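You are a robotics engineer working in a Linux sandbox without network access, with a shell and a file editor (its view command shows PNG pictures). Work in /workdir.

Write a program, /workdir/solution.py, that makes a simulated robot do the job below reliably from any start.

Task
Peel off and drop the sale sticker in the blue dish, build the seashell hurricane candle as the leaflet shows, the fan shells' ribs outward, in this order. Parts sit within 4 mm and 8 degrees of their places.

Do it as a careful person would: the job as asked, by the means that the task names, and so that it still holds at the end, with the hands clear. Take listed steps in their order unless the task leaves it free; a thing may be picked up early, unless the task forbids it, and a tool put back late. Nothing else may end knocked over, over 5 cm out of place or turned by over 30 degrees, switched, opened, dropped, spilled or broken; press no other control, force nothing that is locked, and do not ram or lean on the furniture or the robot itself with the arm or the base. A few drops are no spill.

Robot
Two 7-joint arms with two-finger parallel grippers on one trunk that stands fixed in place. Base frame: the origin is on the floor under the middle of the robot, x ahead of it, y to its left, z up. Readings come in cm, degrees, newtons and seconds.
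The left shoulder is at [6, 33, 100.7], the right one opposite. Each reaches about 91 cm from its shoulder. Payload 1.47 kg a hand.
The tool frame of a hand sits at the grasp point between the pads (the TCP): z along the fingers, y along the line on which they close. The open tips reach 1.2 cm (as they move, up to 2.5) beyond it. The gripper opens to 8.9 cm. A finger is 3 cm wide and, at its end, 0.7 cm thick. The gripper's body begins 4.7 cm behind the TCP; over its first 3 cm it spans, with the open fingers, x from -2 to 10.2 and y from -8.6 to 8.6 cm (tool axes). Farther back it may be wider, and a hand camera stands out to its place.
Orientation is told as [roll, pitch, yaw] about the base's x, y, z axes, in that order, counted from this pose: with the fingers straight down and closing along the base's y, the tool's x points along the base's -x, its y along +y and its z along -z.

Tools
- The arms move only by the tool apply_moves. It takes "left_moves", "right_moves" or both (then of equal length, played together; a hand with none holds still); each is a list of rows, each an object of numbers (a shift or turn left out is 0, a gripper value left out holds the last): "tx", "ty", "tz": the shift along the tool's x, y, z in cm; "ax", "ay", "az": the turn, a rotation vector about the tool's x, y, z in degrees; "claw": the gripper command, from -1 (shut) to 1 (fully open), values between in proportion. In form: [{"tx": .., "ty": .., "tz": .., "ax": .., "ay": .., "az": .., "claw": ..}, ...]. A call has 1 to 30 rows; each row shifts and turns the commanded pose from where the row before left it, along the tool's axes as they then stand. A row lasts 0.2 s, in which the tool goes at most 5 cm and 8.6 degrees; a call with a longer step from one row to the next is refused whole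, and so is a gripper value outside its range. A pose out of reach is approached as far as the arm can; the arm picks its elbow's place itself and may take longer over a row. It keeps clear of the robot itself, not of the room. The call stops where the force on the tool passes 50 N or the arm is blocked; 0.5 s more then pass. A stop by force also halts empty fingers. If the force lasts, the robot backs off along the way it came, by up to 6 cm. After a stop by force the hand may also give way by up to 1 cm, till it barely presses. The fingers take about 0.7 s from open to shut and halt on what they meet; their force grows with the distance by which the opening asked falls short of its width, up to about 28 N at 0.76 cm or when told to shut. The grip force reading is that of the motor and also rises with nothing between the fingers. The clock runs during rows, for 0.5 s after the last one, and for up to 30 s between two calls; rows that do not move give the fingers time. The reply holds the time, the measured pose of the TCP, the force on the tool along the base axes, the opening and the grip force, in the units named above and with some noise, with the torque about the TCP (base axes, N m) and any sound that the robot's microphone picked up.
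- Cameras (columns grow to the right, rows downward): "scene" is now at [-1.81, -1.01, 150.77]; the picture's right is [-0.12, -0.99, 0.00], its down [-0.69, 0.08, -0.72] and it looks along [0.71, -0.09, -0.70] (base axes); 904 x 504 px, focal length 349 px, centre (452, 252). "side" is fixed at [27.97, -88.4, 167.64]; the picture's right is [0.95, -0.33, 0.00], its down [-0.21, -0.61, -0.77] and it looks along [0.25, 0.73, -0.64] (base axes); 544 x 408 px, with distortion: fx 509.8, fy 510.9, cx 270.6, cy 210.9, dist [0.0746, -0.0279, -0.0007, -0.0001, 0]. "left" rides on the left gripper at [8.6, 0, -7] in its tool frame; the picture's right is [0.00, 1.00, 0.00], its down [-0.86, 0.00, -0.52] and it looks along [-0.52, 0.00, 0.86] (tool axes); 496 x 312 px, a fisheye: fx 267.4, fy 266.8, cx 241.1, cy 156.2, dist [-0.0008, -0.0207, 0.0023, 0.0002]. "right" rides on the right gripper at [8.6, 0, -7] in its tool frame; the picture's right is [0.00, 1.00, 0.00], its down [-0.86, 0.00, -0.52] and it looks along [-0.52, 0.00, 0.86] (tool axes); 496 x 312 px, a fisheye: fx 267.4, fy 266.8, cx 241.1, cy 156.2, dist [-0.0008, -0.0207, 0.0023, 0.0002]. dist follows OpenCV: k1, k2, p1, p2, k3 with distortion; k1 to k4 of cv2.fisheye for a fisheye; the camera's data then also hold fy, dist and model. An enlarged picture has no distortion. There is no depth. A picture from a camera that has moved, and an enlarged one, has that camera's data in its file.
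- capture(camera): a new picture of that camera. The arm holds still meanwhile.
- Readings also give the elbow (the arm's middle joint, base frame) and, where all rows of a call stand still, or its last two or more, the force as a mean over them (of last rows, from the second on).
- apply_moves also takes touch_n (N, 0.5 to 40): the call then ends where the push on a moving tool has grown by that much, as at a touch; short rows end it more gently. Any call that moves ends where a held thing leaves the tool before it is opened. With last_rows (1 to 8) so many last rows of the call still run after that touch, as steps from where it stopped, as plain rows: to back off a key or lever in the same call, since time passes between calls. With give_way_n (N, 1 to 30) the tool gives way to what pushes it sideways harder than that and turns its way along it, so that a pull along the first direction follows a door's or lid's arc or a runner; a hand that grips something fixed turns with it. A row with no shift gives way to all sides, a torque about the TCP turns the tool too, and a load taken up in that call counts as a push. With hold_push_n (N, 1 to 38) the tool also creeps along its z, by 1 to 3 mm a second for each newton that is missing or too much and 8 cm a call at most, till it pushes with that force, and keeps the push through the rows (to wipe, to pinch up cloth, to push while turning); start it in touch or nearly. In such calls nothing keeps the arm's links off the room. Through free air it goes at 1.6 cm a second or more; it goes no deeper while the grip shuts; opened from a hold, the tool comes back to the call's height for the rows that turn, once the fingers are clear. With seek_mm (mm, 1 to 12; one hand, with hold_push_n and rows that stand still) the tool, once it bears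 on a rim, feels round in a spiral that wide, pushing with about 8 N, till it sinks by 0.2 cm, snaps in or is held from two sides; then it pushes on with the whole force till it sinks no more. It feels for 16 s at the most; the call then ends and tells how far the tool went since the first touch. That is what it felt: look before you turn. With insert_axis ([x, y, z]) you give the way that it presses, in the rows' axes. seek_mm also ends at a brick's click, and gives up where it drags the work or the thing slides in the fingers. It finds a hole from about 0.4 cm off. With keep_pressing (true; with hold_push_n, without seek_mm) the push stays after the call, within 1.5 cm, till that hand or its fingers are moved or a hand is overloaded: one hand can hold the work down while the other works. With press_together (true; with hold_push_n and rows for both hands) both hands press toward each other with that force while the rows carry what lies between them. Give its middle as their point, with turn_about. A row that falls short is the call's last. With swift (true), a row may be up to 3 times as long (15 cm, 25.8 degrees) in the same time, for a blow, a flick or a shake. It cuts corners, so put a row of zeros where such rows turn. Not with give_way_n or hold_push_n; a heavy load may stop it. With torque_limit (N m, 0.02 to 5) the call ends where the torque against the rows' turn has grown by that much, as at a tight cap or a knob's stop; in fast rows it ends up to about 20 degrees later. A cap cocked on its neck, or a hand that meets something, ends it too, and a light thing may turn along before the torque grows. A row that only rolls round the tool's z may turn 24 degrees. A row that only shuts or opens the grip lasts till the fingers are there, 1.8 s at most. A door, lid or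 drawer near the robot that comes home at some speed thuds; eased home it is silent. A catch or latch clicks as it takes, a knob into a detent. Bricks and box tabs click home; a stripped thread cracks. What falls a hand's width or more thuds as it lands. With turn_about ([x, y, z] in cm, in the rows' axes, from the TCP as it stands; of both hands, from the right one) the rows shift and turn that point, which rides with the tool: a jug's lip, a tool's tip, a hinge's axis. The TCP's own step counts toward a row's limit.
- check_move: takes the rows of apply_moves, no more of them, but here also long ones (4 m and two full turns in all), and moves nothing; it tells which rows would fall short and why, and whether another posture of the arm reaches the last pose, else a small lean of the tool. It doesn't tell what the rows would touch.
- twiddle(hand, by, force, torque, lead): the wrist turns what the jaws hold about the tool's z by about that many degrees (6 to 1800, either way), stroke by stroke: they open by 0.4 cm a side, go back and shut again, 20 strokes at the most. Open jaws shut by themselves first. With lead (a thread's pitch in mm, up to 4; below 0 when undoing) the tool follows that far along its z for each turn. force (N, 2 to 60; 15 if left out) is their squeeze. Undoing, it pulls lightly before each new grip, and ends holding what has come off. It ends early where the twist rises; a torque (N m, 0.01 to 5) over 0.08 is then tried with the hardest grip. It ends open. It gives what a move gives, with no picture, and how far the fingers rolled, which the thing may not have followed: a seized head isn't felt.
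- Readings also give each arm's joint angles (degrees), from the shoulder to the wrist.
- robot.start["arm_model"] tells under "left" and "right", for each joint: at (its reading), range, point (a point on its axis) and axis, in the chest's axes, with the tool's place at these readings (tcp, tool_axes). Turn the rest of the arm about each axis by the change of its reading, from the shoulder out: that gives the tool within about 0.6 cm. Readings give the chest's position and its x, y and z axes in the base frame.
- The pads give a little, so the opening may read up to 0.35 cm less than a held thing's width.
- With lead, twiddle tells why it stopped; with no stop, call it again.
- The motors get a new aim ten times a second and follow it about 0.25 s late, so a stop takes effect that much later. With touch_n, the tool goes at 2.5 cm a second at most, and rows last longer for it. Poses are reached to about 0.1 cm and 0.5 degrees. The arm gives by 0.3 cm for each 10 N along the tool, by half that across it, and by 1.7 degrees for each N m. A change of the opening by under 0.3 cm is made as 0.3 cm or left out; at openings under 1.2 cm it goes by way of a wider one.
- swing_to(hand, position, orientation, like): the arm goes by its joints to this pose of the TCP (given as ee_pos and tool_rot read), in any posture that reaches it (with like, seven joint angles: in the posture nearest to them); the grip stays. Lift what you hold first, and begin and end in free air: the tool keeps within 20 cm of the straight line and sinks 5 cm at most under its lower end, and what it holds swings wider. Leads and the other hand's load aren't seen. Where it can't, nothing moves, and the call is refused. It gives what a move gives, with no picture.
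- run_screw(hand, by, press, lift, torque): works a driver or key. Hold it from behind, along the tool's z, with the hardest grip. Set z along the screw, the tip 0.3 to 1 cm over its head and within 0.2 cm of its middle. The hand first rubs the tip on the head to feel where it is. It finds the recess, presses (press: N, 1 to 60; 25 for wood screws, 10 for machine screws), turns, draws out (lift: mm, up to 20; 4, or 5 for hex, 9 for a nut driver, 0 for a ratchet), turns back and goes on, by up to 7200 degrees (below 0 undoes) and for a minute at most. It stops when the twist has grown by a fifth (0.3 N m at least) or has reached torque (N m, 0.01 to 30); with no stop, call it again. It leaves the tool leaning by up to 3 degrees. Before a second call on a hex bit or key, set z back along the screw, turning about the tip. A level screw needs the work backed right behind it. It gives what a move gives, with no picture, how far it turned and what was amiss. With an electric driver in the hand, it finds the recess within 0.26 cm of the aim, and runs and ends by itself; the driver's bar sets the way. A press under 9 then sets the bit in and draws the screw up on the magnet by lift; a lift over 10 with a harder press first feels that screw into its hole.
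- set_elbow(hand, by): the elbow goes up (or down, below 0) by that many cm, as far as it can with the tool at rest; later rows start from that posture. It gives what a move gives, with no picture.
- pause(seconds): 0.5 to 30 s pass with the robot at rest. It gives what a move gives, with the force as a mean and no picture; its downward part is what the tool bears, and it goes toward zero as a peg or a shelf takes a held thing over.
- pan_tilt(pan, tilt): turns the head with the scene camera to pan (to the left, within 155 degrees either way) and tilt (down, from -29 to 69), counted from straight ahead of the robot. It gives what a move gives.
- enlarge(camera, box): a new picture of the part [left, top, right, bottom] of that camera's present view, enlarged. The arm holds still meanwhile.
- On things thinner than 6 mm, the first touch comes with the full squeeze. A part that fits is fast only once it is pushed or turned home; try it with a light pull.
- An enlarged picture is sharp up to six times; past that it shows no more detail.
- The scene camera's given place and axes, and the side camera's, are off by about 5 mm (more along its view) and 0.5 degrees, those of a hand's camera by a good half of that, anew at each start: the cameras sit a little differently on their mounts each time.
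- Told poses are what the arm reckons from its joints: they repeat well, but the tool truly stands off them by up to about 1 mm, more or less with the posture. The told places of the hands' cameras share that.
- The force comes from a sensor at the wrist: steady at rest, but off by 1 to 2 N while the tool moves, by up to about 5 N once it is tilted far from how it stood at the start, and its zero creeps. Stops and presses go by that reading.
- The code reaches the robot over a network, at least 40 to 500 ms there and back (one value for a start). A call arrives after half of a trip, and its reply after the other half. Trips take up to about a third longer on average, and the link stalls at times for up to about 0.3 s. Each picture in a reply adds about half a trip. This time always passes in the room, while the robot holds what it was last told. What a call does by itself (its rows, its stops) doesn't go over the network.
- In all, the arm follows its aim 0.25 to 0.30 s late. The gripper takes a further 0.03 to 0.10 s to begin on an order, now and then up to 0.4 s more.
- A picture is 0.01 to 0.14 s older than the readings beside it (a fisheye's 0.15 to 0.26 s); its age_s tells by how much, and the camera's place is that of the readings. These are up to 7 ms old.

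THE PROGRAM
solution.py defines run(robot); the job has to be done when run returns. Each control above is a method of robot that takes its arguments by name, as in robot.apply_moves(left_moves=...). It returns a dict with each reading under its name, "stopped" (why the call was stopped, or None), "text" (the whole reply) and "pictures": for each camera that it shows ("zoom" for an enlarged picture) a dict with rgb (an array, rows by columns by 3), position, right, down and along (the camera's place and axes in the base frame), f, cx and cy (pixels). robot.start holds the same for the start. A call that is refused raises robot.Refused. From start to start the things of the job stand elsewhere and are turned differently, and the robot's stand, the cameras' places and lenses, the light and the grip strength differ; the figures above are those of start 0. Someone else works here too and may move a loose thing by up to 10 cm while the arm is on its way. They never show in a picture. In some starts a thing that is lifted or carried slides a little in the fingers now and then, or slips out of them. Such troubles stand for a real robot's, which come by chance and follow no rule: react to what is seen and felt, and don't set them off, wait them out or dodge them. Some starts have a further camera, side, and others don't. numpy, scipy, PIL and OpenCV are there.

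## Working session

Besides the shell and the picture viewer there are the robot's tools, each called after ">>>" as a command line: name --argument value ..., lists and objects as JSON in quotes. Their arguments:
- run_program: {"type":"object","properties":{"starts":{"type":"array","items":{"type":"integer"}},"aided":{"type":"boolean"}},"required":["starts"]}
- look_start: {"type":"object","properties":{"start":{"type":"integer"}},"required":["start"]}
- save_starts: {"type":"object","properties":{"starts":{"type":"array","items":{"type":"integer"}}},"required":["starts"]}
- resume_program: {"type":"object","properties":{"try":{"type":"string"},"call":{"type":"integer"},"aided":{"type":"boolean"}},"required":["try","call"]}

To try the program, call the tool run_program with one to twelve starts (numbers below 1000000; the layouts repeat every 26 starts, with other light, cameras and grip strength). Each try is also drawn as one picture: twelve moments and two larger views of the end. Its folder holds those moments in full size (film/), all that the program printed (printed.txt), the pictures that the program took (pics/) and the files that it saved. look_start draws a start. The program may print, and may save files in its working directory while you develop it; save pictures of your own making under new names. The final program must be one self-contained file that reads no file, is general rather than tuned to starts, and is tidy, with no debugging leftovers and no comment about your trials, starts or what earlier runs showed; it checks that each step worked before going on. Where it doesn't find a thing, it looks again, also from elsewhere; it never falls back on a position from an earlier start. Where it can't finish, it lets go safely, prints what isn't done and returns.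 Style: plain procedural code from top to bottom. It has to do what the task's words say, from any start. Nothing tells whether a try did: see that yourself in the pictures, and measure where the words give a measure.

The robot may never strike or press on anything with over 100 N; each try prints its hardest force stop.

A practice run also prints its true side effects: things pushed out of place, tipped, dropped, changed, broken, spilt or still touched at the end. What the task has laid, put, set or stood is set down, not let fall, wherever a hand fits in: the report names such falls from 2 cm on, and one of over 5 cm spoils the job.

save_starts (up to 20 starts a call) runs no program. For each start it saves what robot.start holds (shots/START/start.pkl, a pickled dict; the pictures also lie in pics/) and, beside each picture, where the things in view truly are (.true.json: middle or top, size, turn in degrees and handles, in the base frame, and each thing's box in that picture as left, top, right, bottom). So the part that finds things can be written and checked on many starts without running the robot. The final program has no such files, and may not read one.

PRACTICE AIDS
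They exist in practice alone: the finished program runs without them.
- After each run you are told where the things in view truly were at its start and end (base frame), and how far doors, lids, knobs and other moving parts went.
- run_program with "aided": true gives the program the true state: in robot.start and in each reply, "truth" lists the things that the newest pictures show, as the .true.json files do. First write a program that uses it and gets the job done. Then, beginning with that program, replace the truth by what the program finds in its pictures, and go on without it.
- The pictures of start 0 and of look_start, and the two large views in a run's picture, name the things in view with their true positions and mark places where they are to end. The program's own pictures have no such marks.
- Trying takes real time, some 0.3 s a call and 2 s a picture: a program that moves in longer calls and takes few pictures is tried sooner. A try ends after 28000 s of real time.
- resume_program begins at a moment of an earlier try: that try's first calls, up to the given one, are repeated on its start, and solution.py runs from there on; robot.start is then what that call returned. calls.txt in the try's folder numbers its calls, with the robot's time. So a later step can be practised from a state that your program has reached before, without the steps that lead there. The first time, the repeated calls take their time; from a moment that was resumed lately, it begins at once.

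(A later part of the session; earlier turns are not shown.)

```bash
cd /workdir && ls && wc -l p*.py && cat mk.sh && cat p0_head.py p2_vision.py p3_world.py
```

```text
__pycache__
base.py
cal.pkl
cal0.npy
data.py
dev.py
e1.py
e2.py
e3.py
e4.py
e5.py
e6.py
e7.py
ed.py
ex1.py
ex2.py
ex3.py
ex4.py
ex5.py
ex6.py
ex7.py
ex8.py
ex9.py
kin.py
lg.sh
meas1.py
mk.py
mk.sh
mont.py
o1.txt
o2.txt
off.py
off2.py
p0_head.py
p1_shapes.py
p2_vision.py
p3_world.py
p4_move.py
p5_find.py
p6_plan.py
p7_job.py
pics
runs
sh.py
shots
solution.py
start0
t1.py
t10.py
t11.py
t12.py
t13.py
t14.py
t15.py
t2.py
t20.py
t21.py
t22.py
t23.py
t24.py
t25.py
t26.py
t27.py
t28.py
t29.py
t3.py
t30.py
t31.py
t32.py
t33.py
t4.py
t5.py
t6.py
t7.py
t8.py
t9.py
tab.py
tab.txt
tab2.py
v
vis.py
   76 p0_head.py
  120 p1_shapes.py
  147 p2_vision.py
  124 p3_world.py
  150 p4_move.py
  462 p5_find.py
  170 p6_plan.py
  439 p7_job.py
 1688 total
#!/bin/bash
cd /workdir; cat p[0-9]_*.py > solution.py; [ "$1" = dev ] && cat dev.py >> solution.py; python -m py_compile solution.py && wc -l solution.py
"""Seashell hurricane candle: peel the sticker, then set fans, spirals, glass, candle and chimney.

Lengths are in cm and angles in degrees, in the robot's base frame. A thing is a dict with its kind,
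its foot point "p" and its axes "Q" (the third column points from the foot to the top).
"""
import cv2
import numpy as np
from scipy.ndimage import map_coordinates
from scipy.optimize import least_squares, linear_sum_assignment
from scipy.spatial.transform import Rotation

UP = np.array([0.0, 0.0, 1.0])
COUNTER, BOARD, RACK, BED_FLOOR, WAX = 91.0, 92.2, 93.2, 93.4, 94.6
SHOULDER = {"left": np.array([6, 33, 100.7]), "right": np.array([6, -33, 100.7])}
LENS, LENS_AXIS = np.array([8.6, 0, -7]), np.array([-0.517, 0, 0.856])
MIDDLE = {"bed": 1.2, "laden bed": 1.2, "board": 0, "dish": 1, "fan": 2.6, "spiral": 2.8, "glass": 4, "candle": 3.75, "chimney": 8}
S = {}


# ---------------------------------------------------------------- geometry

def turn(vector):
    return Rotation.from_rotvec(np.radians(vector)).as_matrix()


def yawed(angle):
    return turn(np.multiply.outer(angle, UP))


def heading(angle):
    return np.stack([np.cos(np.radians(angle)), np.sin(np.radians(angle)), np.zeros(np.shape(angle))], -1)


def azimuth(v):
    return np.degrees(np.arctan2(v[..., 1], v[..., 0]))


def wrap(angle, period=360):
    return (angle + period / 2) % period - period / 2


def length(v):
    return np.linalg.norm(v, axis=-1)


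def unit(v):
    return v / (length(v)[..., None] + 1e-9)


def tilt_of(Q):
    return np.degrees(np.arccos(np.clip(Q[..., 2, 2], -1, 1)))


def leaning(towards, tilt):
    return yawed(towards) @ turn(np.multiply.outer(tilt, [0, 1, 0]))


def grid(*ranges):
    return np.stack(np.meshgrid(*ranges, indexing="ij"), -1).reshape(-1, len(ranges))


def span(middle, half, step):
    return middle + step * np.arange(-int(half / step), int(half / step) + 1)


def centre_of(thing):
    return thing["p"] + thing["Q"][:, 2] * MIDDLE[thing["kind"]]


def carried(thing, p, Q):
    """A thing that is given in the axes Q at p, in the base frame."""
    return dict(thing, p=p + Q @ thing["p"], Q=Q @ thing["Q"])


def relative(thing, p, Q):
    return dict(thing, p=(thing["p"] - p) @ Q, Q=Q.T @ thing["Q"])

# ---------------------------------------------------------------- pictures and outline matching

FINE = (0.15, 0.15, 0.08, 0.08, 0.04, 0.04, 0.04, 0.04)
BROAD = (0.4, 0.3, 0.25, 0.2) + FINE


def camera_pose(view, correction=None):
    c = S["correction"][view["camera"]] if correction is None else correction
    axes = np.array([view["right"], view["down"], view["along"]]).T
    return view["position"] + axes @ c[:3], axes @ turn(c[3:])


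def pixels(view, points, correction=None):
    eye, axes = camera_pose(view, correction)
    q = (points - eye) @ axes
    return view["f"] * q[..., :2] / q[..., 2:] + [view["cx"], view["cy"]]


def scale_of(view):
    return view["f"] / length(view["aim"] - view["position"])


def colours(view):
    """Log brightness and two log colour ratios (red to green, green to blue), which shadows change little."""
    if "colours" not in view:
        log = np.log(cv2.GaussianBlur(view["rgb"].astype(np.float32), (0, 0), max(0.8, 0.025 * scale_of(view))) + 8)
        view["colours"] = log @ np.float32([[.3, 1, 0], [.6, -1, 1], [.1, 0, -1]])
    return view["colours"]


def edge_map(view, blur):
    """Edge direction as a doubled angle; its size is near 1 on a clean edge and near 0 on grain."""
    if blur not in view:
        image = colours(view) * np.float32([1, 5, 3.5])
        gx, gy = cv2.Sobel(image, -1, 1, 0), cv2.Sobel(image, -1, 0, 1)
        tensor = np.dstack([(gx * gx - gy * gy).sum(2), (2 * gx * gy).sum(2), (gx * gx + gy * gy).sum(2)])
        tensor = cv2.GaussianBlur(tensor, (0, 0), max(0.6, blur * scale_of(view)))
        view[blur] = (tensor[..., 0] + 1j * tensor[..., 1]) / (tensor[..., 2] + 1.5 * np.median(tensor[..., 2]))
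    return view[blur]


def projected(kind, view, p, Q, correction=None):
    """Outline points and tangents as complex pixels, and the points in the base frame, for a batch of poses."""
    eye, axes = camera_pose(view, correction)
    P, T = OUTLINE[kind](np.einsum("ni,nij->nj", eye - p, Q))
    if view["band"]:
        z = P @ Q[:, 2, :, None] + p[:, 2, None, None]
        T = T * (z > view["band"][0]) * (z < view["band"][1])
    M = np.swapaxes(Q, 1, 2) @ axes
    X, D = P @ M + ((p - eye) @ axes)[:, None], T @ M
    u = (X[..., 0] + 1j * X[..., 1]) / X[..., 2]
    return view["f"] * u + view["cx"] + 1j * view["cy"], D[..., 0] + 1j * D[..., 1] - u * D[..., 2]


def usable(view, u):
    rows, cols = view["rgb"].shape[:2]
    i, j = np.rint(u.imag).astype(int), np.rint(u.real).astype(int)
    inside = (i > 1) & (i < rows - 2) & (j > 1) & (j < cols - 2)
    i, j = i * inside, j * inside
    return i, j, inside & ~view["hidden"][i, j]


def agreement(kind, views, p, Q, blur):
    """How well the outline lies on edges at each pose, from about 0 (chance) to 1."""
    total, weight = np.zeros(len(p)), np.full(len(p), 1e-6)
    for view in views:
        for a in range(0, len(p), 1000):
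            u, t = projected(kind, view, p[a:a + 1000], Q[a:a + 1000])
            i, j, ok = usable(view, u)
            size = abs(t)
            total[a:a + 1000] -= ((edge_map(view, blur)[i, j] * np.conj(t * t)).real * ok / (size + 1e-6)).sum(1)
            weight[a:a + 1000] += (size * (0.35 + 0.65 * ok)).sum(1)
    return total / weight


def settle(thing, views, shift, twist, blurs=FINE, axes=np.eye(3)):
    """Improves a pose by trying poses round it; shift and twist give the spread to expect along the axes."""
    kind, middle = thing["kind"], MIDDLE[thing["kind"]] * UP
    centre, freedom = centre_of(thing), np.r_[shift, twist]
    mean, spread, noise = np.zeros(6), np.eye(6), np.random.default_rng(0)

    def poses(trial):
        Q = turn((trial * freedom)[..., 3:] @ axes.T) @ thing["Q"]
        return centre + (trial * freedom)[..., :3] @ axes.T - Q @ middle, Q

    for blur in blurs:
        trial = np.vstack([mean, noise.multivariate_normal(mean, spread, 300)])
        score = agreement(kind, views, *poses(trial), blur) - 0.003 * (trial ** 2).sum(1)
        best = trial[np.argsort(-score)[:20]]
        mean, spread = best.mean(0), 0.9 * np.cov(best.T) + 0.15 * spread
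    p, Q = poses(mean)
    return dict(thing, p=p, Q=Q, score=agreement(kind, views, p[None], Q[None], blurs[-1])[0])


def peaks(kind, views, p, Q, blur, count=1, measure=agreement):
    """The best of many poses, no two of them at the same place."""
    score = measure(kind, views, p, Q, blur)
    centres, found = p + Q[:, :, 2] * MIDDLE[kind], []
    for _ in range(min(count, len(p))):
        k = score.argmax()
        found.append(dict(kind=kind, p=p[k], Q=Q[k], score=score[k]))
        score = np.where(length((centres - centres[k])[:, :2]) < 1.5, -1, score)
    return found


def upright(x, y, z, yaw=(0,)):
    poses = grid(x, y, z, yaw)
    return poses[:, :3], yawed(poses[:, 3])


def steps_to_dark(view, thing, reach):
    """For each outline point, the steepest step from bright (on its left) to dark within reach (cm)."""
    u, t = (a[0] for a in projected(thing["kind"], view, thing["p"][None], thing["Q"][None]))
    normal = 1j * t / abs(t)
    steps = np.linspace(-1, 1, 41) * max(4, reach * scale_of(view))
    line = u[:, None] + normal[:, None] * steps
    bright = map_coordinates(np.exp(colours(view)[..., 0]), [line.imag, line.real], order=1) + 1
    fall = -np.gradient(bright, axis=1)
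    chosen = (fall / bright if thing["kind"] == "fingers" else fall).argmax(1)
    fall *= abs(steps - steps[chosen][:, None]) < 3.5
    top = fall.max(1, keepdims=True)
    near = np.clip(fall - 0.6 * top, 0, None)
    edge = u + normal * (near @ steps) / (near.sum(1) + 1e-9)
    return edge, normal * (usable(view, u)[2] & (top[:, 0] > 0.25 * np.median(top)))


def snap(thing, view, reaches, freedom, calibrate=False):
    """Fits the thing's pose, or else the camera's mounting, to steps in brightness. Freedom: 3 shifts, 3 turns."""
    def placed(x):
        if calibrate:
            return thing, x * freedom
        return dict(thing, p=thing["p"] + (x * freedom)[:3], Q=turn((x * freedom)[3:]) @ thing["Q"]), None

    def gaps(x):
        t, correction = placed(x)
        return ((projected(t["kind"], view, t["p"][None], t["Q"][None], correction)[0][0] - edge) * np.conj(normal)).real

    x = S["correction"][view["camera"]] / freedom if calibrate else np.zeros(6)
    for reach in reaches:
        edge, normal = steps_to_dark(view, placed(x)[0], reach)
        for _ in range(4):
            weight = 1 / np.hypot(1, gaps(x) / (0.15 * reach * scale_of(view) + 0.3))
            x = least_squares(lambda x: np.r_[gaps(x) * weight, x], x, max_nfev=3).x
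        if calibrate:
            S["correction"][view["camera"]] = x * freedom
    return dict(placed(x)[0], score=np.mean((abs(gaps(x)) < 1.5) & (normal != 0)))

# ---------------------------------------------------------------- what stands where, and the room round it
# A body is a stack of discs (x, y, height, radius) in the thing's own axes.

BODY = {kind: np.array(discs, float) for kind, discs in {
    "bed": [(0, 0, 1.2, 7.5)],
    "dish": [(0, 0, 0, 3), (0, 0, 2, 4.3)],
    "fan": [(0, y, h, 0.5) for y, h in ((-0.4, 0), (0.4, 0), (-1.4, 2.5), (1.4, 2.5), (-1.4, 3.7), (-0.7, 4.3), (0, 4.4), (0.7, 4.3), (1.4, 3.7))],
    "spiral": [(0, 0, h, r) for h, r in ((0, 0.6), (1.4, 0.65), (2.5, 1.05), (3.3, 1), (4.4, 0.7), (5.6, 0.3))],
    "glass": [(0, 0, h, 2.8) for h in (0, 3.1, 6.2)],
    "candle": [(0, 0, h, 2.25) for h in (0, 2.3, 4.6, 6.9)] + [(0, 0, 7.6, 0.2)],
    "chimney": [(0, 0, h, 6.4) for h in (0, 6, 12)],
}.items()}
SEATS = ([dict(kind="fan", p=heading(a) * 4.6, Q=yawed(a), sunk=1.2) for a in (0, 90, 180, 270)]
         + [dict(kind="spiral", p=heading(a) * 4.6, Q=yawed(a), sunk=1.2) for a in (45, 135, 225, 315)]
         + [dict(kind=kind, p=UP * z, Q=np.eye(3), sunk=sunk) for kind, z, sunk in (("glass", 0, 1.2), ("candle", 0.6, 5.6), ("chimney", 0, 1.2))])
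RACK_SEATS = ([dict(kind="fan", p=hole + [5.95, 0, 0], Q=yawed(180), sunk=1) for hole in RACK_HOLES]
              + [dict(kind="spiral", p=hole, Q=np.eye(3), sunk=1) for hole in RACK_HOLES])
PITCHER = np.array([(1, 49, 105.6, 5.6), (-3.5, 44, 104.5, 2.2), (0, 48, 93, 9.2)])


def laden_bed_outline(eye):
    """The outline of the bed with its base, and with the shells and the glass that have been set in it."""
    parts = [[np.repeat(a, len(eye), 0) for a in OUTLINE["bed"](eye)], OUTLINE["base"](eye)]
    for place in [SEATS[k] for k in S["seated"] if k < 9]:
        P, T = OUTLINE[place["kind"]]((eye - place["p"]) @ place["Q"])
        parts.append((P @ place["Q"].T + place["p"], T @ place["Q"].T * (P[..., 2:] > 1.2)))
    return [np.concatenate(a, 1) for a in zip(*parts)]


OUTLINE["laden bed"] = laden_bed_outline


def on_board(x, y, z):
    """Base frame points from places along the board's axes, at the level z."""
    x, y, z = np.broadcast_arrays(x, y, z)
    return np.stack([x, y, z - BOARD], -1) @ S["board"]["Q"].T + S["board"]["p"]


def level(points, margin=0):
    """Height of the counter, the board, the rack or the bed under the points."""
    x, y, _ = np.moveaxis((points - S["board"]["p"]) @ S["board"]["Q"], -1, 0)
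    board = (abs(x) < 11.3 + margin) & (abs(y) < 33 + margin)
    rack = (abs(x - 4.45) < 5.45 + margin) & (abs(y - 21.1) < 10.8 + margin)
    bed = length((points - S["bed"]["p"])[..., :2]) < 7.5 + margin
    return np.select([bed, rack, board], [WAX, RACK, BOARD], COUNTER)


def safe_level(points):
    """Like level, but higher behind and beside the work, where the leaflet, the tray, the scale and the kitchen's things stand."""
    x, y, _ = np.moveaxis((points - S["board"]["p"]) @ S["board"]["Q"], -1, 0)
    tall = (x > 14.5 + 0.5 * (points[..., 2] - COUNTER)) & (y < -13) | (x > 27) | (x > -20) & (abs(y) > 55)
    tray, scale = (x > 12.7) & (y < 14.2), np.hypot(np.clip(15.6 - x, 0, None), np.clip(27.9 - y, 0, None)) < 1.6
    return np.select([tall, x > 22.5, scale, tray], [115, COUNTER + 4, COUNTER + 2.3, COUNTER + 2], level(points, 0.2))


def seat(number):
    return carried(dict(SEATS[number], seat=number), S["bed"]["p"], S["bed"]["Q"])


def target(number):
    """Where the hand brings a seat's part. A fan is let go leaning a little inward, as it is apt to tip toward its ribs,
    and the glass's rim stops the fingers just short of the candle's seat."""
    place = seat(number)
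    short, lean = 1.1 * (place["kind"] == "candle"), -1.5 * (place["kind"] == "fan")
    return dict(place, p=place["p"] + short * UP + 0.02 * -lean * place["Q"][:, 0], Q=place["Q"] @ turn([0, lean, 0]), sunk=place["sunk"] - short)


def others(thing=None):
    """Everything that stands on the counter or in the bed, except the thing."""
    number = thing and thing.get("seat")
    name = thing and thing.get("name")
    return [t for t in S["loose"] if t["name"] != name] + [seat(k) for k in S["seated"] if k != number]


def surface_of(thing):
    discs = BODY[thing["kind"]]
    points = discs[:, None, :3] + discs[:, None, 3:] * heading(np.arange(0, 360, 30))
    return points.reshape(-1, 3) @ thing["Q"].T + thing["p"]


def columns(things):
    """The things as upright columns (x, y, top, radius)."""
    rows = [np.c_[on_board(*PITCHER[:, :3].T), PITCHER[:, 3]]]
    for t in things + [S["bed"]]:
        discs = BODY[t["kind"]]
        rows.append(np.c_[discs[:, :3] @ t["Q"].T + t["p"] + np.outer(discs[:, 3], UP) * length(t["Q"][2, :2]), discs[:, 3]])
    return np.vstack(rows)


def clearance(points, things):
    """The least distance of each batch of points from the things."""
    least = np.full(points.shape[:-2], 9.0)
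    low, high = points.reshape(-1, 3).min(0), points.reshape(-1, 3).max(0)
    for x, y, top, radius in columns(things):
        if top > low[2] - 3 and low[0] - 3 - radius < x < high[0] + 3 + radius and low[1] - 3 - radius < y < high[1] + 3 + radius:
            beside, above = np.hypot(points[..., 0] - x, points[..., 1] - y) - radius, points[..., 2] - top
            least = np.minimum(least, (np.maximum(beside, above) + 0.3 * np.clip(np.minimum(beside, above), 0, None)).min(-1))
    return least


def tip_length(width):
    return 2.5 - 5.75 * (1 - np.sqrt(1 - ((width / 2 - 0.8) / 5.75) ** 2))


def gripper_boxes(width):
    """The gripper as boxes (low corner, high corner) in the tool's axes; the fingers come first."""
    a, e = width / 2, tip_length(width)
    finger = [((-1.55, a, e - 1), (1.6, a + 0.7, e)), ((-1.55, a, e - 4.2), (1.6, a + 1.4, e - 1)),
              ((-1.6, a + 1, e - 5), (1.6, a + 2.8, e - 3)), ((-1.6, a + 1, -7), (1.6, min(8.6, a + 4.9), e - 4.5))]
    body = [((-2.2, -5.2, -7.7), (2.2, 5.2, -4.7)), ((-4.5, -5.2, -25), (4.5, 5.2, -7.7)), ((3, -2.3, -11), (10.4, 2.3, -4.7))]
    return np.vstack([finger, np.multiply(finger, [1, -1, 1]), body])


def gripper_points(width):
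    clouds = []
    for (low, high), step in zip(gripper_boxes(width), [0.8, 1.1, 1.7, 2] * 2 + [2.6, 4.6, 2.5]):
        cloud = grid(*[np.linspace(a, b, 1 + int(np.ceil(abs(b - a) / step))) for a, b in zip(low, high)])
        clouds.append(cloud[(np.isclose(cloud, low) | np.isclose(cloud, high)).sum(1) >= 1 + (cloud[:, 2] < high[2] - 0.01)])
    return np.vstack(clouds)


def placed(points, p, R):
    return points @ np.swapaxes(R, -1, -2) + p[..., None, :]
```

```bash
cd /workdir && cat p5_find.py
```

```text
# ---------------------------------------------------------------- looking

def mount(hand):
    p, R = pose(hand)
    return dict(position=p + R @ LENS, right=R[:, 1], down=R @ np.cross(LENS_AXIS, [0, 1, 0]), along=R @ LENS_AXIS)


def enlarged(camera, aim, half):
    """A sharp picture that reaches about half (cm) to each side of aim, or None if the camera doesn't see it."""
    place = {} if camera == "scene" else mount(camera)
    lens = dict(S["lenses"][camera], **place)
    q = np.array([lens["right"], lens["down"], lens["along"]]) @ (aim - lens["position"])
    off_axis = np.arctan2(length(q[:2]), q[2])
    middle = lens["f"] * unit(q[:2]) * (np.tan(off_axis) if camera == "scene" else off_axis) + [lens["cx"], lens["cy"]]
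    size = np.array(lens["rgb"].shape[1::-1])
    reach = lens["f"] * half / length(q) * np.array([size[0] / size[1] if camera == "scene" else 1, 1])
    box = np.r_[np.clip(middle - reach, 0, size), np.clip(middle + reach, 0, size)]
    if q[2] < 0 or (box[2:] - box[:2] < reach).any():
        return None
    picture = S["robot"].enlarge(camera=camera, box=[int(v) for v in box])["pictures"]["zoom"]
    return as_view(dict(picture, **place), camera, aim)


def as_view(picture, camera, aim):
    solids = [placed(grid(*zip(low, high)), *pose(hand)) for hand in SHOULDER
              for low, high in gripper_boxes(opening(hand))[:6 if hand == camera else None]]
    solids += [link for hand in SHOULDER if hand != camera for link in arm_links(hand)]
    return hide([dict(picture, camera=camera, aim=aim, solids=solids)], [])[0]


def hide(views, things):
    """Marks what the grippers and the opaque things cover in the views."""
    for view in views:
        mask, (eye, axes) = np.zeros(view["rgb"].shape[:2], np.uint8), camera_pose(view)
        for points in view["solids"] + [surface_of(t) for t in things if t["kind"] not in ("glass", "chimney")]:
            if ((points - eye) @ axes[:, 2]).min() > 1:
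                cv2.fillConvexPoly(mask, cv2.convexHull(pixels(view, points).astype(np.int32)), 1)
        view.update(hidden=cv2.dilate(mask, np.ones((5, 5), np.uint8)) > 0, band=None)
    return views


def unobstructed(views, thing):
    """The views, with what stands in front of the thing marked as hidden, and so the part of a peg that is sunk."""
    for view in views:
        distance = length((centre_of(thing) - view["position"])[:2])
        hide([view], [t for t in others(thing) if length((centre_of(t) - view["position"])[:2]) < distance])
        if thing["kind"] in ("fan", "spiral") and tilt_of(thing["Q"]) < 20 and 0.7 < level(thing["p"]) - thing["p"][2] < 1.7:
            view["band"] = level(thing["p"]), np.inf
    return views


def look(cameras, aim, half):
    wait()
    views = [enlarged(camera, aim, half) for camera in cameras]
    return [view for view in views if view]


def look_from(hand, aim, side, distance, half):
    """Takes a hand's camera to about that distance from aim, on that side as seen from its shoulder."""
    ahead, lowest = azimuth(aim - SHOULDER[hand]), 107.5 if S["unsure"] else 100
    lean, swing, extra = grid(np.arange(0, 41, 8), np.arange(-45, 46, 15), np.arange(0, 17, 2)).T
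    R = turn(np.outer(lean, heading(ahead - 90))) @ tool_axes(ahead + side + swing)
    p = aim - R @ LENS - R @ LENS_AXIS * (distance + extra)[:, None]
    reach, roll = stretch(hand, p, R)
    cloud = placed(gripper_points(8.89), p, R)
    free = (cloud[..., 2].min(1) > lowest) & (S["unsure"] or (clearance(cloud, others()) > 1.5) & (cloud[..., 2] > safe_level(cloud)).all(1))
    cost = np.where(free & (reach < 63.5) & (roll < 150), lean + 0.7 * abs(swing) + 2 * extra, np.inf)
    if np.isinf(cost.min()):
        return []
    park(other_hand(hand))
    travel(hand, p[cost.argmin()], R[cost.argmin()], 8.89)
    views = look([hand], aim, half)
    if S["calibrated"][hand] < 0.9:
        calibrate(hand)
    return views


def both_sides(aim, distance, half):
    hand = min(SHOULDER, key=lambda h: length(aim - SHOULDER[h]))
    return look_from(hand, aim, 120, distance, half) + look_from(hand, aim, -120, distance, half)


def calibrate(hand):
    """Finds how a hand's camera sits on its mount from the open fingers' edges, and keeps the best fit so far."""
    (p, R), before = pose(hand), S["correction"][hand]
    view = enlarged(hand, p + 0.5 * R[:, 2], 7)
    view["hidden"][:] = False
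    S["correction"][hand] = np.zeros(6)
    score = snap(dict(kind="fingers", p=p, Q=R), view, (0.5, 0.3, 0.15, 0.1), np.array([0.2] * 3 + [0.3] * 3), True)["score"]
    if score > S["calibrated"][hand]:
        S["calibrated"][hand] = score
    else:
        S["correction"][hand] = before


def colour_at(view, points):
    """The colour ratios at points, and which of the points show in the view."""
    u = pixels(view, points)
    i, j, shown = usable(view, u[..., 0] + 1j * u[..., 1])
    return colours(view)[i, j, 1:], shown


def blue(ratios):
    return ratios[..., 0] < -0.12


def yellow(ratios):
    return (ratios[..., 1] > 1.3) & (ratios[..., 0] < 0.42 * ratios[..., 1])


def share(views, points, colour):
    """For each batch of points, the part of them that shows in this colour."""
    samples = [colour_at(view, points) for view in views]
    return sum((colour(ratios) & shown).sum(-1) for ratios, shown in samples) / (sum(shown.sum(-1) for _, shown in samples) + 1)


def orange(ratios):
    return (ratios[..., 1] > 0.72) & (ratios[..., 0] > 0.2)


def pink(ratios):
    return ratios[..., 0] - 0.45 * ratios[..., 1] > 0.09


# ---------------------------------------------------------------- finding the things

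TINT = {"fan": pink, "candle": orange, "dish": blue}
LEAST_SCORE = {"fan": 0.3, "spiral": 0.3, "glass": 0.35, "candle": 0.4, "chimney": 0.38}
STEP = {"fan": 0.25, "spiral": 0.2, "glass": 0.25, "candle": 0.4, "chimney": 0.5}


def tinted(thing, views):
    """Whether the thing's middle has the colour of its kind."""
    core = centre_of(thing) + grid(span(0, 0.3, 0.15), span(0, 0.3, 0.15), span(0.3, 0.6, 0.15)) @ thing["Q"].T
    if thing["kind"] == "spiral":
        return paleness(views, centre_of(thing)[None])[0] > 0
    return thing["kind"] not in TINT or share(views, core, TINT[thing["kind"]]) > 0.5


def places(middle, half, step):
    """Points round middle that lie within the working area, at the level of what is under them."""
    points = grid(span(middle[0], half, step), span(middle[1], half, step), [COUNTER])
    x, y, _ = ((points - S["board"]["p"]) @ S["board"]["Q"]).T
    free = np.hypot(x - PITCHER[2, 0], y - PITCHER[2, 1]) > PITCHER[2, 3]
    points = points[free & (x > -13) & (x < np.where(y > 13, 22, 13)) & (abs(y) < 44)]
    return np.c_[points[:, :2], level(points)]


def resting(kind, points, fallen):
    """The poses in which a thing may stand, or else lie or lean, with its middle over the points."""
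    if fallen:
        towards, tilt = grid(np.arange(0, 360, 15), [55, 90] if kind == "spiral" else [90]).T
        Q, lift = leaning(towards, tilt), np.where(tilt < 90, 2, BODY[kind][:, 3].max())
    elif kind == "chimney":
        Q, lift = leaning(np.arange(0, 361, 45), np.r_[0, [9] * 8]), MIDDLE[kind] + np.r_[0, [0.8] * 8]
    else:
        Q = yawed(np.arange(0, 360, 15) if kind == "fan" else [0])
        lift = np.full(len(Q), MIDDLE[kind])
    p = points[:, None] + np.outer(lift, UP) - Q[:, :, 2] * MIDDLE[kind]
    return p.reshape(-1, 3), np.tile(Q, (len(points), 1, 1))


def refit(thing, views):
    """Fits a thing anew near its pose, keeping an upright one upright on its level."""
    views = unobstructed(views, thing)
    if thing["kind"] == "chimney":
        return settle(thing, views, [0.4, 0.4, 0.3], [3, 3, 0], BROAD)
    if tilt_of(thing["Q"]) > 12:
        return settle(thing, views, [0.25] * 3, [7] * 3)
    return settle(thing, views, [0.25, 0.25, 0], [0, 0, 5 * (thing["kind"] == "fan")])


def standing_poses(kind, middle, half):
    """Upright poses round middle: in the holes of the rack and the bed, and anywhere else clear of them."""
    p, Q = resting(kind, places(middle, half, STEP[kind]), False)
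    for t in [carried(t, S["board"]["p"], S["board"]["Q"]) for t in RACK_SEATS] + [seat(k) for k in range(len(SEATS))]:
        if t["kind"] == kind and abs(t["p"] - middle)[:2].max() < half + 1:
            clear = length((p - t["p"])[:, :2]) > (1.3 if kind == "fan" else 0.7)
            p, Q = np.vstack([p[clear], [t["p"]]]), np.vstack([Q[clear], [t["Q"]]])
    return p, Q


def standing_ones(kind, views, middle, half, count):
    found = [refit(t, views) for t in peaks(kind, hide(views, others()), *standing_poses(kind, middle, half), 0.4 * STEP[kind], count)]
    return [t for t in found if tinted(t, views)]


def paleness(views, centres):
    """How much whiter the views are at the centres than round them, as a spiral shell is."""
    ring = np.vstack([heading(np.arange(0, 360, 45)) * 0.45, heading(np.arange(0, 360, 30)) * 2.2])
    total, count = 0, 0.2
    for view in views:
        ratios, shown = colour_at(view, centres[:, None] + ring)
        warm = np.where(shown, ratios @ [-0.5, 1], 0.3)
        seen = shown[:, :8].mean(1) > 0.6
        contrast = np.clip(np.percentile(warm[:, 8:], 65, axis=1) - warm[:, :8].mean(1), -0.08, 0.08)
        total, count = total + seen * np.where(warm[:, :8].mean(1) > 0.1, contrast, -0.08), count + seen
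    return total / count


def distinctness(kind, views, p, Q, blur):
    """Agreement that a long straight edge can't give: it has to fall off along the thing's axis."""
    score = agreement(kind, views, p, Q, blur)
    best, result = np.argsort(-score)[:4000], score - 1
    p, Q = p[best], Q[best]
    shifted = np.maximum(*[agreement(kind, views, p + shift * Q[:, :, 2], Q, blur) for shift in (-3, 3)])
    colour = 2 * paleness(views, p + Q[:, :, 2] * MIDDLE[kind]) if kind == "spiral" else 0
    result[best] = score[best] - 0.7 * np.clip(shifted, 0, None) + colour
    return result


def fallen_ones(kind, views, middle, half, count):
    """Scans each view alone, as the height of a fallen thing is open, and then asks all views along that line of sight."""
    points, found = places(middle, half, 1.25 * STEP[kind]), []
    if half > 15:
        points = points[length((points - S["bed"]["p"])[:, :2]) > 8.5]
    for view in hide(views, others()):
        likely = points[np.maximum(*[paleness([view], points + z * UP) for z in (1, 2)]) > 0.025] if kind == "spiral" else points
        for t in peaks(kind, [view], *resting(kind, likely, True), 0.4 * STEP[kind], count, distinctness) if len(likely) else []:
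            ray = centre_of(t) - view["position"]
            height, swing, tilt = grid(span(0, 1.4, 0.2), [-10, 0, 10, 170, 180, 190], np.arange(40, 111, 10)).T
            Q = leaning(azimuth(t["Q"][:, 2]) + swing, tilt)
            found += peaks(kind, views, centre_of(t) + np.outer(height / ray[2], ray) - Q[:, :, 2] * MIDDLE[kind], Q, 0.1, 1, distinctness)
    found = [refit(t, views) for t in sorted(found, key=lambda t: -t["score"])[:2 * count]]
    return [dict(t, score=distinctness(kind, views, t["p"][None], t["Q"][None], 0.04)[0]) for t in found]


def blobs(kind, views, middle, half, count):
    """The places that show in the kind's colour from all sides."""
    points, found = places(middle, half, 0.4), []
    if not views or not len(points):
        return found
    radius, height = {"fan": (0.5, 1.8), "candle": (1.6, 2.3), "dish": (3.6, 1.3)}[kind]
    disc = np.vstack([heading(np.arange(0, 360, 30)) * radius * k for k in (0.3, 0.7, 1)]) + height * UP
    score = share(views, points[:, None] + disc, TINT[kind])
    while len(found) < count and score.max() > 0.35:
        near = length((points - points[score.argmax()])[:, :2]) < radius + 2
        found.append(dict(kind=kind, p=points[near & (score > 0.9 * score.max())].mean(0), Q=np.eye(3), score=score.max()))
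        score = np.where(near, 0, score)
    return found


def patch_of_sticker(glass, turned):
    across, height = grid(span(0, 16, 4), span(5.6, 2.1, 0.3)).T
    return (heading(np.add.outer(turned, across)) * 2.85 + np.outer(height, UP)) @ glass["Q"].T + glass["p"]


def with_sticker(glass, views):
    """The glass with its x axis turned to where the sticker shows."""
    angles = np.arange(-30, 31, 2) if glass.get("sticker") else np.arange(-180, 180, 2)
    score = share(hide(views, []), patch_of_sticker(glass, angles), yellow)
    if score.max() < 0.06 or not glass.get("sticker") and tilt_of(glass["Q"]) > 30:
        return glass
    weight = np.clip(score - 0.7 * score.max(), 0, None) * (abs(wrap(angles - angles[score.argmax()])) < 30)
    return dict(glass, Q=glass["Q"] @ yawed(azimuth(weight @ heading(angles))), sticker=True)


def with_wick(candle, views):
    """The candle, turned end for end if need be. The wick shows as a pale spot on an end face."""
    ends, votes = [candle, dict(candle, p=candle["p"] + 6.85 * candle["Q"][:, 2], Q=candle["Q"] * [1, -1, -1])], [0, 0]
    for k, end in enumerate(ends):
        spot = placed(grid(span(0, 0.4, 0.04), span(0, 0.4, 0.04), [6.95]), end["p"], end["Q"])
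        for view in hide(views, others(candle)):
            ratios, shown = colour_at(view, spot)
            facing = unit(view["position"] - spot[0]) @ end["Q"][:, 2]
            if facing > 0.2 and shown.all():
                votes[k] += facing * np.sign(0.75 * np.median(ratios[:, 1]) - np.percentile(ratios[:, 1], 2))
    return ends[np.argmax(votes)]


def same_turn(bed):
    """The bed looks alike every quarter turn; this keeps the numbering of its seats."""
    turned = azimuth(bed["Q"][:, 0]) - azimuth(S["bed"]["Q"][:, 0])
    return dict(bed, Q=bed["Q"] @ yawed(wrap(turned, 90) - turned))


def find_bed():
    """Finds the bed with the head camera, wherever it stands; says whether it did."""
    S["lenses"]["scene"] = S["robot"].capture(camera="scene")["pictures"]["scene"]
    whole = as_view(S["lenses"]["scene"], "scene", np.array([54, 0, WAX]))
    places = upright(span(54, 20, 0.4), span(0, 32, 0.4), [BED_FLOOR], [azimuth(S["bed"]["Q"][:, 0])])
    for x, y, _ in [t["p"] for t in peaks("laden bed", [whole], *places, 0.3, 2) + [S["bed"]] if "p" in t]:
        views = look(["scene"], np.array([x, y, WAX]), 10)
        rough = peaks("bed", views, *upright(span(x, 0.8, 0.2), span(y, 0.8, 0.2), [BED_FLOOR], np.arange(0, 90, 3)), 0.1)[0]
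        bed = settle(dict(same_turn(rough), kind="laden bed"), views, [0.3, 0.3, 0], [0, 0, 4], BROAD[2:])
        if bed["score"] > 0.25:
            S["bed"] = dict(bed, kind="bed")
            return True
    return False


def fit_bed(views):
    covering = S["loose"] + [held(hand) for hand in SHOULDER if held(hand)]
    return settle(dict(S["bed"], kind="laden bed"), hide(views, covering), [0.5, 0.5, 0], [0, 0, 3], BROAD[2:] + (0.03, 0.03))


def measure_bed(views):
    """Measures the bed in a hand camera's view; says whether it stands about where it did."""
    bed = fit_bed(views)
    found = bed["score"] > 0.33 - 0.012 * len(S["seated"]) * (length(bed["p"] - S["bed"]["p"]) < 0.4)
    if found:
        S["bed"] = dict(bed, kind="bed")
    return found


def track_bed(hand):
    """Measures the bed with the hand's camera, or else with the head's; says whether it stands about where it did."""
    return any(measure_bed(look([camera], S["bed"]["p"] + UP, 9)) for camera in (hand, "scene"))


def align_head(views):
    """Shifts the head camera's mounting till it sees the bed where the hand's camera has measured it."""
    for view in [view for view in views if view["camera"] == "scene"]:
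        seen = fit_bed([view])
        if seen["score"] > 0.3 and length(seen["p"] - S["bed"]["p"]) < 0.5:
            S["correction"]["scene"][:3] += camera_pose(view)[1].T @ (S["bed"]["p"] - seen["p"])


def find_board(views):
    """The board with its rack is the frame for everything that lies round the bed."""
    x, y, _ = S["bed"]["p"]
    rough = peaks("board", views, *upright(span(x, 12, 0.3), span(y, 16, 0.3), [BOARD], span(0, 6, 1.5)), 0.2)[0]
    S["board"] = settle(rough, views, [0.3, 0.3, 0], [0, 0, 0.7])
    check(S["board"]["score"] > 0.2, "the board wasn't found")


def sits_in(thing, place):
    turned = thing["kind"] == "fan" and thing["Q"][:, 0] @ place["Q"][:, 0] < 0.9
    slack = {"candle": 0.6, "chimney": 0.6, "fan": 0.32}.get(thing["kind"], 0.4)
    return length(centre_of(thing) - centre_of(place)) < slack and tilt_of(thing["Q"]) < 8 and not turned


def in_seat(number, views):
    """The part as it shows in its seat, straight or not, or None."""
    place = seat(number)
    seen = settle(place, unobstructed(views, place), [0.12, 0.12, 0.12], [2.5, 2.5, 0])
    if seen["score"] > 0.38 and (place["kind"] != "candle" or tinted(seen, views)):
        return dict(kind=seen["kind"], p=seen["p"], Q=seen["Q"], score=1)


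def sight(thing, views):
    """The thing as it now shows at or near its place, or None."""
    seen, least = refit(thing, views), LEAST_SCORE[thing["kind"]]
    if tilt_of(thing["Q"]) < 12 and "seat" not in thing and seen["score"] < 1.5 * least:
        for other in peaks(thing["kind"], views, *standing_poses(thing["kind"], thing["p"], 3), 0.1):
            other = refit(dict(thing, **other), views)
            seen = other if other["score"] > seen["score"] + 0.1 else seen
    stayed = length(centre_of(seen) - centre_of(thing)) < 0.25
    if seen["score"] < (least if stayed or tinted(seen, views) else 1.5 * least):
        return None
    return with_sticker(seen, views) if thing.get("sticker") else seen


def inspect(thing):
    """Looks closely from two sides at a thing that may have fallen over; returns it as it lies, or None."""
    centre, kind = centre_of(thing), thing["kind"]
    views = both_sides(centre, 20, 6)
    if len(views) < 2:
        return None
    trials = grid(*[span(0, 0.4, 0.4)] * 3, np.arange(0, 360, 10), [0, 20, 40, 55, 70, 85, 100])
    Q = leaning(trials[:, 3], trials[:, 4])
    p = centre + trials[:, :3] - Q[:, :, 2] * MIDDLE[kind]
    seen = refit(dict(thing, **peaks(kind, unobstructed(views, thing), p, Q, 0.1, 1, distinctness)[0]), views)
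    score = distinctness(kind, views, seen["p"][None], seen["Q"][None], 0.04)[0]
    if score > 0.52 and tinted(seen, views) and surface_of(seen)[:, 2].min() > COUNTER - 0.6:
        return dict(with_wick(seen, views + look(["scene"], centre, 6)) if kind == "candle" else seen, score=score)


def missing(kind):
    wanted = max(1, sum(s["kind"] == kind for s in SEATS))
    return wanted - sum(t["kind"] == kind for t in others())


def is_new(thing):
    return all(length((centre_of(t) - centre_of(thing))[:2]) > 0.8 * BODY[t["kind"]][:, 3].max() + 1.1 for t in others())


def note(found, least=0):
    """Adds the best of the things found to the loose or the seated ones, as far as some are still missing."""
    for thing in sorted(filter(None, found), key=lambda t: -t["score"]):
        if thing["score"] > least and missing(thing["kind"]):
            seats = [k for k, s in enumerate(SEATS) if s["kind"] == thing["kind"] and sits_in(thing, seat(k))]
            if seats and seats[0] not in S["seated"]:
                S["seated"].append(seats[0])
            elif thing["score"] == 1 or is_new(thing):
                S["named"] += 1
                S["loose"].append(dict(thing, name=S["named"]))


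def forget(thing):
    S["loose"] = [t for t in S["loose"] if t["name"] != thing.get("name")]
    S["seated"] = [k for k in S["seated"] if k != thing.get("seat")]


def update(thing, kind):
    check(thing, f"the {kind} isn't where it was")
    S["loose"] = [thing if t["name"] == thing.get("name") else t for t in S["loose"]]


def search(areas):
    """Looks for all that is missing in areas, which are (views, middle, half the width)."""
    note([t for area in areas for t in blobs("dish", *area, 1)])
    for kind in ("candle", "chimney", "glass", "fan", "spiral"):
        if missing(kind):
            spots = [(views, t["p"], 2) for views, *rest in areas for t in blobs(kind, views, *rest, 5)] if kind in TINT else areas
            note([t for spot in spots for t in standing_ones(kind, *spot, 1 if kind in TINT else 6)], 1.15 * LEAST_SCORE[kind])
    for kind in ("candle", "glass", "spiral"):
        if missing(kind):
            spots = [(views, t["p"], 3) for views, *rest in areas for t in blobs(kind, views, *rest, 1)] if kind in TINT else areas
            tried = []
            for thing in sorted([t for spot in spots for t in fallen_ones(kind, *spot, 4)], key=lambda t: -t["score"]):
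                if missing(kind) and len(tried) < 4 and is_new(thing) and all(length(centre_of(thing) - c) > 2 for c in tried):
                    tried.append(centre_of(thing))
                    note([inspect(thing)])


def recheck(number, views):
    """Looks whether a part is in its seat after a mishap. A glass that isn't may have fallen on the shells."""
    forget(seat(number))
    note([in_seat(number, views)])
    if number == 8 and 8 not in S["seated"]:
        for shell in range(8):
            recheck(shell, views)


def survey():
    """Finds the bed, the board and every loose thing anew, and checks what has been set."""
    S["unsure"], S["loose"] = True, []
    for hand in SHOULDER:
        park(hand)
    for pan in (-6, -25, 15):
        if pan != S["pan"]:
            S["robot"].pan_tilt(pan=pan, tilt=46)
            S["pan"], S["correction"]["scene"] = pan, np.zeros(6)
        if find_bed():
            break
    else:
        check(False, "the wax bed wasn't found")
    middle, rough = S["bed"]["p"] + 1.2 * UP, S["bed"]
    head = [look(["scene"], middle + [2, y, 0], half) for y, half in ((0, 10), (-24, 15), (24, 15))]
    views = look_from("right", middle, 135, 24, 9)
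    if not measure_bed(views):
        check(measure_bed(look_from("right", middle, -135, 24, 9)), "the wax bed couldn't be measured")
    S["correction"]["scene"][:3] += camera_pose(head[0][0])[1].T @ (S["bed"]["p"] - rough["p"])
    snap(S["bed"], hide(head[0], others())[0], (0.3, 0.1), np.array([0.5, 0.5, 0.7, 0.5, 0.5, 0.5]), True)
    find_board(head[1] + head[2])
    if S["doubted"] is not None:
        recheck(S["doubted"], both_sides(centre_of(seat(S["doubted"])), 20, 8) + head[0])
        S["doubted"] = None
    areas = []
    for hand, y, views in (("right", -22, head[1]), ("left", 22, head[2])):
        middle = on_board(2, y, 94)
        areas.append((views + look_from(hand, middle, 140, 34, 21) + look_from(hand, middle, -140, 34, 21), middle, 22))
    S["board"] = settle(S["board"], areas[1][0], [0.2, 0.2, 0], [0, 0, 0.4])
    search(areas)
    for y, x in grid([18, 36, 0, -18, -36], [11, -5]):
        if any(missing(kind) for kind in BODY if kind != "bed"):
            search([(both_sides(on_board(x, y, 93), 26, 13), on_board(x, y, 93), 10)])
    if S["sticker"] == "on the glass":
        S["loose"] = [with_sticker(t, areas[int(t["p"][1] > S["bed"]["p"][1])][0]) if t["kind"] == "glass" else t for t in S["loose"]]
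    S["unsure"] = False
```

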